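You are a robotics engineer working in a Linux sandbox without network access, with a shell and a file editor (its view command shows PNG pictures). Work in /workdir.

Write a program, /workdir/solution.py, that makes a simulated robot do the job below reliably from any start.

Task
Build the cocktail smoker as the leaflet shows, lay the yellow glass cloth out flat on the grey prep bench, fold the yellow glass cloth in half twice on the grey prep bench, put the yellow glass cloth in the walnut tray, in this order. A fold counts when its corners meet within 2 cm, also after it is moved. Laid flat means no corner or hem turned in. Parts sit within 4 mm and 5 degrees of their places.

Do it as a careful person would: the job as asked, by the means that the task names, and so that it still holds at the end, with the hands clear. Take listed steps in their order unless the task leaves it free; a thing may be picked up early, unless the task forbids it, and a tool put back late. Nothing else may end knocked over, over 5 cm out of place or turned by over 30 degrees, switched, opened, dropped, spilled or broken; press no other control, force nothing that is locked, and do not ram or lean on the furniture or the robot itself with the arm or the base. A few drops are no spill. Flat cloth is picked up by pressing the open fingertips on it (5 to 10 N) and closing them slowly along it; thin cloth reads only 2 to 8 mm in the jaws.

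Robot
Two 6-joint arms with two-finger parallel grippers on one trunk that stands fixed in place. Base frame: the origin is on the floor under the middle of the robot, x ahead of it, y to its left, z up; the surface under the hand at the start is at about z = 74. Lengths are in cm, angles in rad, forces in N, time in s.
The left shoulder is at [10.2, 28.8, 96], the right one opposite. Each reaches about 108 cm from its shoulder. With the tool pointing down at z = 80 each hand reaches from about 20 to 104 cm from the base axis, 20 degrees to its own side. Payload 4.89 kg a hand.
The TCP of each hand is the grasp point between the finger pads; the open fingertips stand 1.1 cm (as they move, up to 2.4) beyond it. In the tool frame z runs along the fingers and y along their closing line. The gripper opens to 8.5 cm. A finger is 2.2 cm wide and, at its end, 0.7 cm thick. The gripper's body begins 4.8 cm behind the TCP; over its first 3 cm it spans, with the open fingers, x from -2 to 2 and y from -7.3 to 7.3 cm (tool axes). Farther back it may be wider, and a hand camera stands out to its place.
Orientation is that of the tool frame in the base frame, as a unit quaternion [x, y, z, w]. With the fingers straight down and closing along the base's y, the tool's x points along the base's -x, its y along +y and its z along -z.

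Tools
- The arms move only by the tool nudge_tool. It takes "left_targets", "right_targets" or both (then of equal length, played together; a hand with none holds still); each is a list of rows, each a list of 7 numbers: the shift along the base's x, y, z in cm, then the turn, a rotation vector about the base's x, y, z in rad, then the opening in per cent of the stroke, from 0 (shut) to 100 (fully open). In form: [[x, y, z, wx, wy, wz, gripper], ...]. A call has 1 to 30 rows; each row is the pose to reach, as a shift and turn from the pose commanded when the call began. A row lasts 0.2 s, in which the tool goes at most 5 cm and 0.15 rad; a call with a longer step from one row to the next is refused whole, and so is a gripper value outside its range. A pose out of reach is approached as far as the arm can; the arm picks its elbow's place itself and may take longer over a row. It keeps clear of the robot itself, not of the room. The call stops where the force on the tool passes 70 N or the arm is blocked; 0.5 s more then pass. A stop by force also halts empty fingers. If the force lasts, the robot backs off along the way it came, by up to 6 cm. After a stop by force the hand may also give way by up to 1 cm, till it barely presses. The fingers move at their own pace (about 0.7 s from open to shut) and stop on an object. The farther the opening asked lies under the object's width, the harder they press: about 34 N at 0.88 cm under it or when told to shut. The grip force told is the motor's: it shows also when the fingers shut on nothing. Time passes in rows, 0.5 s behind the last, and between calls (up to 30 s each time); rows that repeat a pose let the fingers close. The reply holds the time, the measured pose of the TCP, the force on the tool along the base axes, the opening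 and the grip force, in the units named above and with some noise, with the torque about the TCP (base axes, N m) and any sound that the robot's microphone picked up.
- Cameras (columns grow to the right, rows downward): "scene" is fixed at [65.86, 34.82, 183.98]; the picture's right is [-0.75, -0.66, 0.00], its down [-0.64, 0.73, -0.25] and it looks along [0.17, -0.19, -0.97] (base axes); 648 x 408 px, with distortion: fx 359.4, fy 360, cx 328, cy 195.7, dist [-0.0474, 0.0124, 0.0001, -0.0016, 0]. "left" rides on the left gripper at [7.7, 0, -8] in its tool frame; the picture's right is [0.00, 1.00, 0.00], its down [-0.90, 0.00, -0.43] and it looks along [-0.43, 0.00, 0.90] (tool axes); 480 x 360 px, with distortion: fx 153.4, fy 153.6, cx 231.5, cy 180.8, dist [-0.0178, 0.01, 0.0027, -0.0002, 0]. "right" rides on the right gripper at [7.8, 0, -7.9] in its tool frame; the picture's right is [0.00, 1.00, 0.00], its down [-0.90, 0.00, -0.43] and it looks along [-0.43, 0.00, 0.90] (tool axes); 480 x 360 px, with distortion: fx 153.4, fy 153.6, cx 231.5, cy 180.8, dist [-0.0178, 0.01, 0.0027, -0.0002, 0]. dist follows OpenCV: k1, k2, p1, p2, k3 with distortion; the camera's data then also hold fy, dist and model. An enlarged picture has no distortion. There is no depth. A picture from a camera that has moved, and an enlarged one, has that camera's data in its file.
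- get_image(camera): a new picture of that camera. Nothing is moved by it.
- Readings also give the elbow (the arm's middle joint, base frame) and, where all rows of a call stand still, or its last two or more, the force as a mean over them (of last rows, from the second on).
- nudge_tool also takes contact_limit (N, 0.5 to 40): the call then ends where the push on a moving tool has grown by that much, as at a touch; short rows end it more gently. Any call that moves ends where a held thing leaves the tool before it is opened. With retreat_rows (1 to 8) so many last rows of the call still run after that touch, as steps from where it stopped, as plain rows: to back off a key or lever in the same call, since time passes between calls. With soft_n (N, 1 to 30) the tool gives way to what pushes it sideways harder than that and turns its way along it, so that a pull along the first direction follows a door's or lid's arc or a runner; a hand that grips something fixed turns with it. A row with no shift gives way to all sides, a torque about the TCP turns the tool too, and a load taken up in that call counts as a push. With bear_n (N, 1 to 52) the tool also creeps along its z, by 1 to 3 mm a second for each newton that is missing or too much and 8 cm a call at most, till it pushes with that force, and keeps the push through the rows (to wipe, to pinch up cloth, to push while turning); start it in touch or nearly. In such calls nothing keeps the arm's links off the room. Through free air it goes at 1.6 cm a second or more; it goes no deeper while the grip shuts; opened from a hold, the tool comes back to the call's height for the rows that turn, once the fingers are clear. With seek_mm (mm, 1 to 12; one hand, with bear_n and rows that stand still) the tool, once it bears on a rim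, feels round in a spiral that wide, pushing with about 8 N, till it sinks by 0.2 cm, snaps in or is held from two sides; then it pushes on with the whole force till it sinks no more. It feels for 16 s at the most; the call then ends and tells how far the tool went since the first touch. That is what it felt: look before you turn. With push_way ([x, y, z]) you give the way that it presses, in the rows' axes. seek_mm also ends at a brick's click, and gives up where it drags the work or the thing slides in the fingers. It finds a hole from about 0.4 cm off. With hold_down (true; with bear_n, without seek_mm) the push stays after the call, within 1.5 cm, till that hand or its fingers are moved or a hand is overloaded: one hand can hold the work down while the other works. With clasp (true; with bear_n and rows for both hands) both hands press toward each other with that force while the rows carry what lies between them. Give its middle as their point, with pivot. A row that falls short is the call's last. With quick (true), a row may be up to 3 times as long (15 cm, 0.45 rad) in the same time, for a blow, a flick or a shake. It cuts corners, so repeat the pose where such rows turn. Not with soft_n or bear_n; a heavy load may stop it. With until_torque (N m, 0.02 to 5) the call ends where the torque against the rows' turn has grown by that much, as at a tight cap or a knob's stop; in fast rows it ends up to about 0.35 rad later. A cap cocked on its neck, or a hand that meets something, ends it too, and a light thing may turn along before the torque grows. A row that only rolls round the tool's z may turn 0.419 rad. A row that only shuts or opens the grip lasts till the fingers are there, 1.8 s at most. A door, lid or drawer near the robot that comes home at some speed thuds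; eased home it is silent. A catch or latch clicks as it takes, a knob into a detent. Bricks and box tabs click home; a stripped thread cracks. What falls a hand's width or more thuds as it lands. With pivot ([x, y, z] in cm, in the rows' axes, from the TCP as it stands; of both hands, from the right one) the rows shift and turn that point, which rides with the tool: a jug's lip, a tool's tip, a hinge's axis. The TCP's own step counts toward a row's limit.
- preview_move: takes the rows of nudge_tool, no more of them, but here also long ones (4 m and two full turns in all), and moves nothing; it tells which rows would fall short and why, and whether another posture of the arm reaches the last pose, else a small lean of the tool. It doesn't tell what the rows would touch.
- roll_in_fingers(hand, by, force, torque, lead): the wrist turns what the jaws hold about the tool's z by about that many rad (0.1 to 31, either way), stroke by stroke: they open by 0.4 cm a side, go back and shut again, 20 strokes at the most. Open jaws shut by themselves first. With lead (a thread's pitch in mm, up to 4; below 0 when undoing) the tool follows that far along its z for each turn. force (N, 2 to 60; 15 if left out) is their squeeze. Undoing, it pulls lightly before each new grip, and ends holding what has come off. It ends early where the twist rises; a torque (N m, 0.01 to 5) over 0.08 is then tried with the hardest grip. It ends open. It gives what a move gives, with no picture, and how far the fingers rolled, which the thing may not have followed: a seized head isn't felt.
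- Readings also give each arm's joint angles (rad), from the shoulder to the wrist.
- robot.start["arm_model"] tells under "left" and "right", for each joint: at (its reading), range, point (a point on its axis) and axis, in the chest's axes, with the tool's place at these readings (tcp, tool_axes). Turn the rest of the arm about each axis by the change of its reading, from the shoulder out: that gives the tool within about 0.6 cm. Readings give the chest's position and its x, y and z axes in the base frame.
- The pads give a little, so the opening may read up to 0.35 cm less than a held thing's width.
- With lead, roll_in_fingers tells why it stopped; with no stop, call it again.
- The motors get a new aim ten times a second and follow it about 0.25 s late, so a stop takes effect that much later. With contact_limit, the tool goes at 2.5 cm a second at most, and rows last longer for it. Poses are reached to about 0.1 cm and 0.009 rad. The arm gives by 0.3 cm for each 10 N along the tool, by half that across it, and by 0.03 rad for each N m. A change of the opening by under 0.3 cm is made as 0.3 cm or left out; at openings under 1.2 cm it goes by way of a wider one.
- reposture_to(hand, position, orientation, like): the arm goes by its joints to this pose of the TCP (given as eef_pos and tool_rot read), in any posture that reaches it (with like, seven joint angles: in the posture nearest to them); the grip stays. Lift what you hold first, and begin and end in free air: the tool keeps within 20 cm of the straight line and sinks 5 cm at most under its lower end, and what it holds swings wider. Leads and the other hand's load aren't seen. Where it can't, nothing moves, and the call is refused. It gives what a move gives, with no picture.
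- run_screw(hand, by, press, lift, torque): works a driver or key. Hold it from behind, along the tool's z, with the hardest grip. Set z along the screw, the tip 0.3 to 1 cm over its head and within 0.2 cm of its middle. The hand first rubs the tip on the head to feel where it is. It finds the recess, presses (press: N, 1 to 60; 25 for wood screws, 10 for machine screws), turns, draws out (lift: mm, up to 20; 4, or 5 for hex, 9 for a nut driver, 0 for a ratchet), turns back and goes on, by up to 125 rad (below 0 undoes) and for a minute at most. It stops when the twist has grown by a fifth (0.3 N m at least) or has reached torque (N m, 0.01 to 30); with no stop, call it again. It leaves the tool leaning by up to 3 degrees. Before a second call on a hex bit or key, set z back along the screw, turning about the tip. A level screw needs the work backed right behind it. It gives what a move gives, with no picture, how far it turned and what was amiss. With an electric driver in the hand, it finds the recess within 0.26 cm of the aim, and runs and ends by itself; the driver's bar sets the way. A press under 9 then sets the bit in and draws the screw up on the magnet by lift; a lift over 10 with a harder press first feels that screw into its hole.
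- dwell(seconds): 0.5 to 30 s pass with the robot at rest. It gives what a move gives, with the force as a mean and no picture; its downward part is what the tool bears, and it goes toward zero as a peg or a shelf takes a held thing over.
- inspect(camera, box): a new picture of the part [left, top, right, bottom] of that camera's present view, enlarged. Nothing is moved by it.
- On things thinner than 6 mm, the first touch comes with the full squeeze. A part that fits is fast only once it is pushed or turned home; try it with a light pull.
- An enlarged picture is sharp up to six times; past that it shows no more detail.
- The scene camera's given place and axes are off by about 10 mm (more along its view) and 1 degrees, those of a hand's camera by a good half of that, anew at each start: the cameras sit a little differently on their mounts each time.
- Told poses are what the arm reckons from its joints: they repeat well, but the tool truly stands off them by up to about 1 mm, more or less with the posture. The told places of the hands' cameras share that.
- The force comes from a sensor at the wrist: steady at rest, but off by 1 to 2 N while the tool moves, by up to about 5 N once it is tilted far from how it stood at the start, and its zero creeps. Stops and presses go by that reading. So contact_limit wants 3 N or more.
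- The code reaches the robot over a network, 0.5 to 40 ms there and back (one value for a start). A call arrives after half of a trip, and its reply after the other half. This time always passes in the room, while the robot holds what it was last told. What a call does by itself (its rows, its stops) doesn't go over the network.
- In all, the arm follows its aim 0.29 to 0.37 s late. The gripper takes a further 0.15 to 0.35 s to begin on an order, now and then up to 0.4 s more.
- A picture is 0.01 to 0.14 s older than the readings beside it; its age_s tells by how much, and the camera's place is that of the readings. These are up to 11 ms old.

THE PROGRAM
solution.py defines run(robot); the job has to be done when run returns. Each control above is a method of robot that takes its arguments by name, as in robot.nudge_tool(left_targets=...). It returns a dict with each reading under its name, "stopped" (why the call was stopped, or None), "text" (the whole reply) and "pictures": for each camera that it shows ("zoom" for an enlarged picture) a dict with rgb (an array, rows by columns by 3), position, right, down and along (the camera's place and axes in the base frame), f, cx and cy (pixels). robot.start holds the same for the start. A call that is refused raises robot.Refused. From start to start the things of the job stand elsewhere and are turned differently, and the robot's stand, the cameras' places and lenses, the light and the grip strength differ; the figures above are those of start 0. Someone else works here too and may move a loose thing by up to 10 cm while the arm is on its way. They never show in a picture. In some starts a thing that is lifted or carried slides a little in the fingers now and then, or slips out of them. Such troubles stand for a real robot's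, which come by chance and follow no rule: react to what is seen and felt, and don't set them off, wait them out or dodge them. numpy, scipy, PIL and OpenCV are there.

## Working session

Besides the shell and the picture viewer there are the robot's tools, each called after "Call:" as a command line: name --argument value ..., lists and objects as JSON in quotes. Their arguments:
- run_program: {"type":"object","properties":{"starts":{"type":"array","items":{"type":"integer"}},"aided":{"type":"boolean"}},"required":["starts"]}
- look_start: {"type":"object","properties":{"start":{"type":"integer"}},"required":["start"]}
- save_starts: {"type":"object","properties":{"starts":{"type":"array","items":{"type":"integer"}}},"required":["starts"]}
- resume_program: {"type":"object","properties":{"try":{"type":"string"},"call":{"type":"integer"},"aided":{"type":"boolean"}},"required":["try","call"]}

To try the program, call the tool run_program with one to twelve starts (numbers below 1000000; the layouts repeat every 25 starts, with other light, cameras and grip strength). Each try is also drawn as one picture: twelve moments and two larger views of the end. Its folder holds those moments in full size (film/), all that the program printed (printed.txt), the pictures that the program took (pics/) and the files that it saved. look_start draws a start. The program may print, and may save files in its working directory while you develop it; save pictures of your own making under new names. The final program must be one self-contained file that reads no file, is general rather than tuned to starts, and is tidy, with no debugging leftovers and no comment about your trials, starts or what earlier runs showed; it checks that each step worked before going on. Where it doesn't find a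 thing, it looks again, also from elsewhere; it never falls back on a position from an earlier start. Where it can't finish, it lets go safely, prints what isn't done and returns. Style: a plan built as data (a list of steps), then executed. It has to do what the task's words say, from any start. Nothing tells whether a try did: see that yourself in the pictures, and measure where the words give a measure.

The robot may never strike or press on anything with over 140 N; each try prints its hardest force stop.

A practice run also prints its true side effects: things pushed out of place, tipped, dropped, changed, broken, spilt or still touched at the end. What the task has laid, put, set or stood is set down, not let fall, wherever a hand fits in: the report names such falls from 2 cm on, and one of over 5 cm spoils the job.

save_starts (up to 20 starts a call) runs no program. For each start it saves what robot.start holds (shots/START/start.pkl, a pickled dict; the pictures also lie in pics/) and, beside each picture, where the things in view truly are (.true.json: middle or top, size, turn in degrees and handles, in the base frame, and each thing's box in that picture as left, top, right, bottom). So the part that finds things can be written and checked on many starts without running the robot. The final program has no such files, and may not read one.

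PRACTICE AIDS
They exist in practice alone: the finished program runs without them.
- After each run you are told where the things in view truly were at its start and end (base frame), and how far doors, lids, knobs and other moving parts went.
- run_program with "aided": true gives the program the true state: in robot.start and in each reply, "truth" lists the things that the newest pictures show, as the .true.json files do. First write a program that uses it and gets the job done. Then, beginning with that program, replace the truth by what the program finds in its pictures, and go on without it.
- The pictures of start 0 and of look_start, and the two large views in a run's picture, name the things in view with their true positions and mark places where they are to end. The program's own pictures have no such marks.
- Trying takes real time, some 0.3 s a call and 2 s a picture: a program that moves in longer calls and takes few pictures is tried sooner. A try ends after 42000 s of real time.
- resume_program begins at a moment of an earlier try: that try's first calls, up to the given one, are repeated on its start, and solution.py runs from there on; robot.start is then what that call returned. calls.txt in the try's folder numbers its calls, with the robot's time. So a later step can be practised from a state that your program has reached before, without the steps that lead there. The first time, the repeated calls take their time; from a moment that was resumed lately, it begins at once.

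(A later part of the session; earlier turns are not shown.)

View /workdir/view/m4001.png

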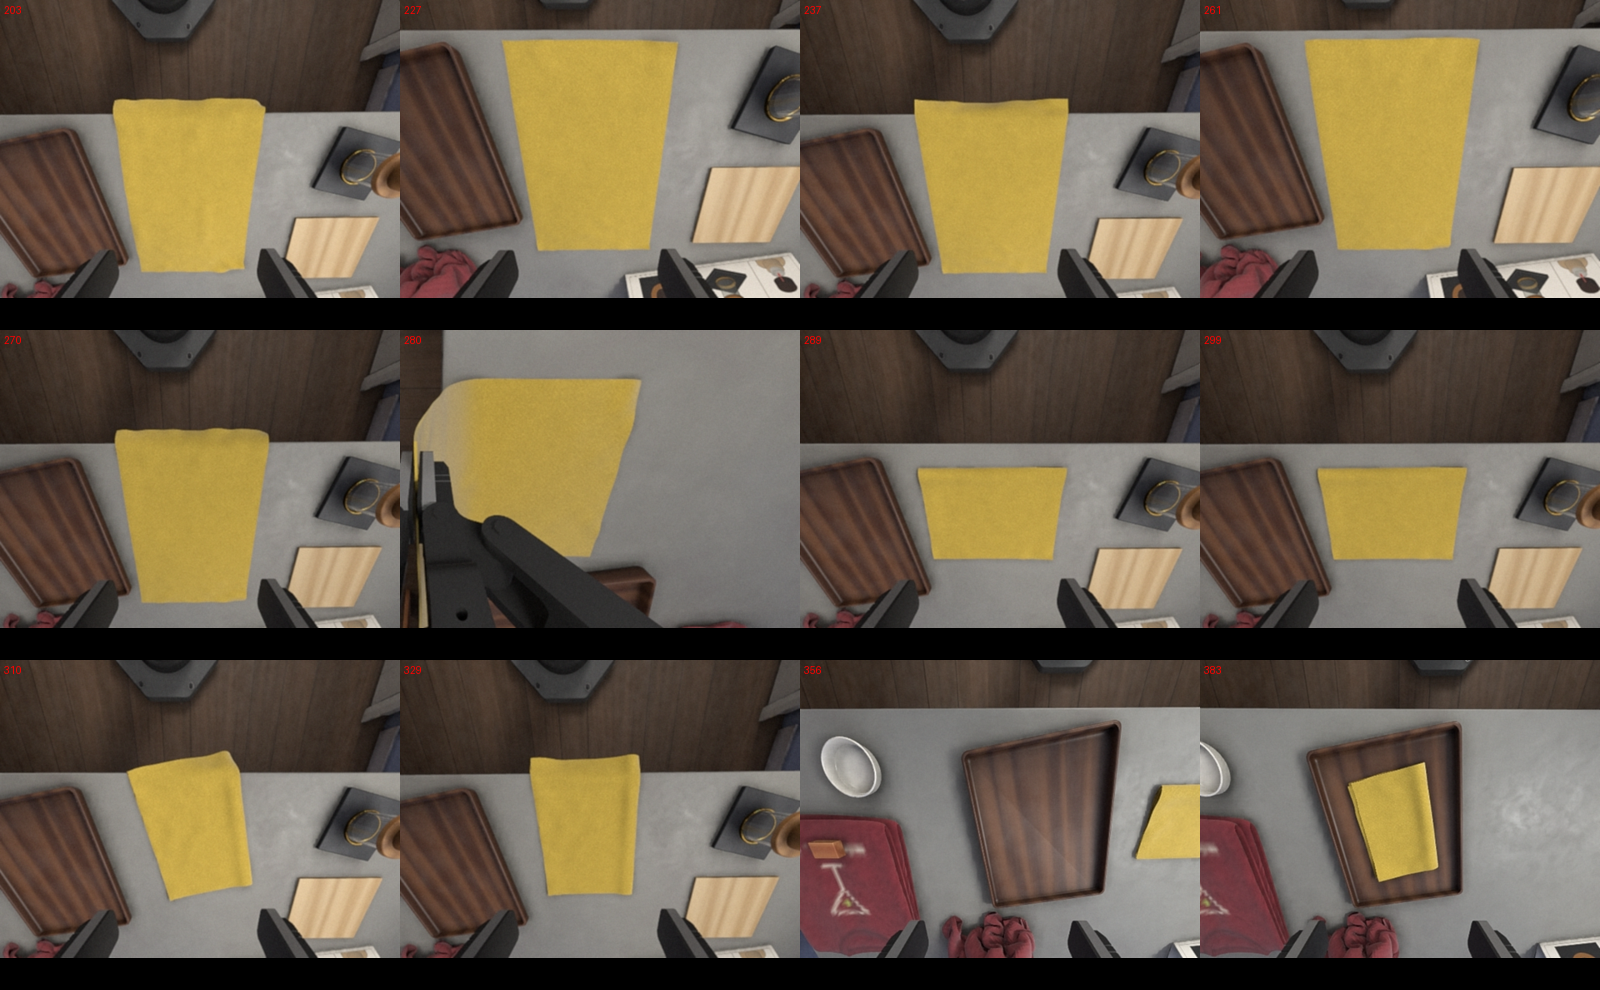

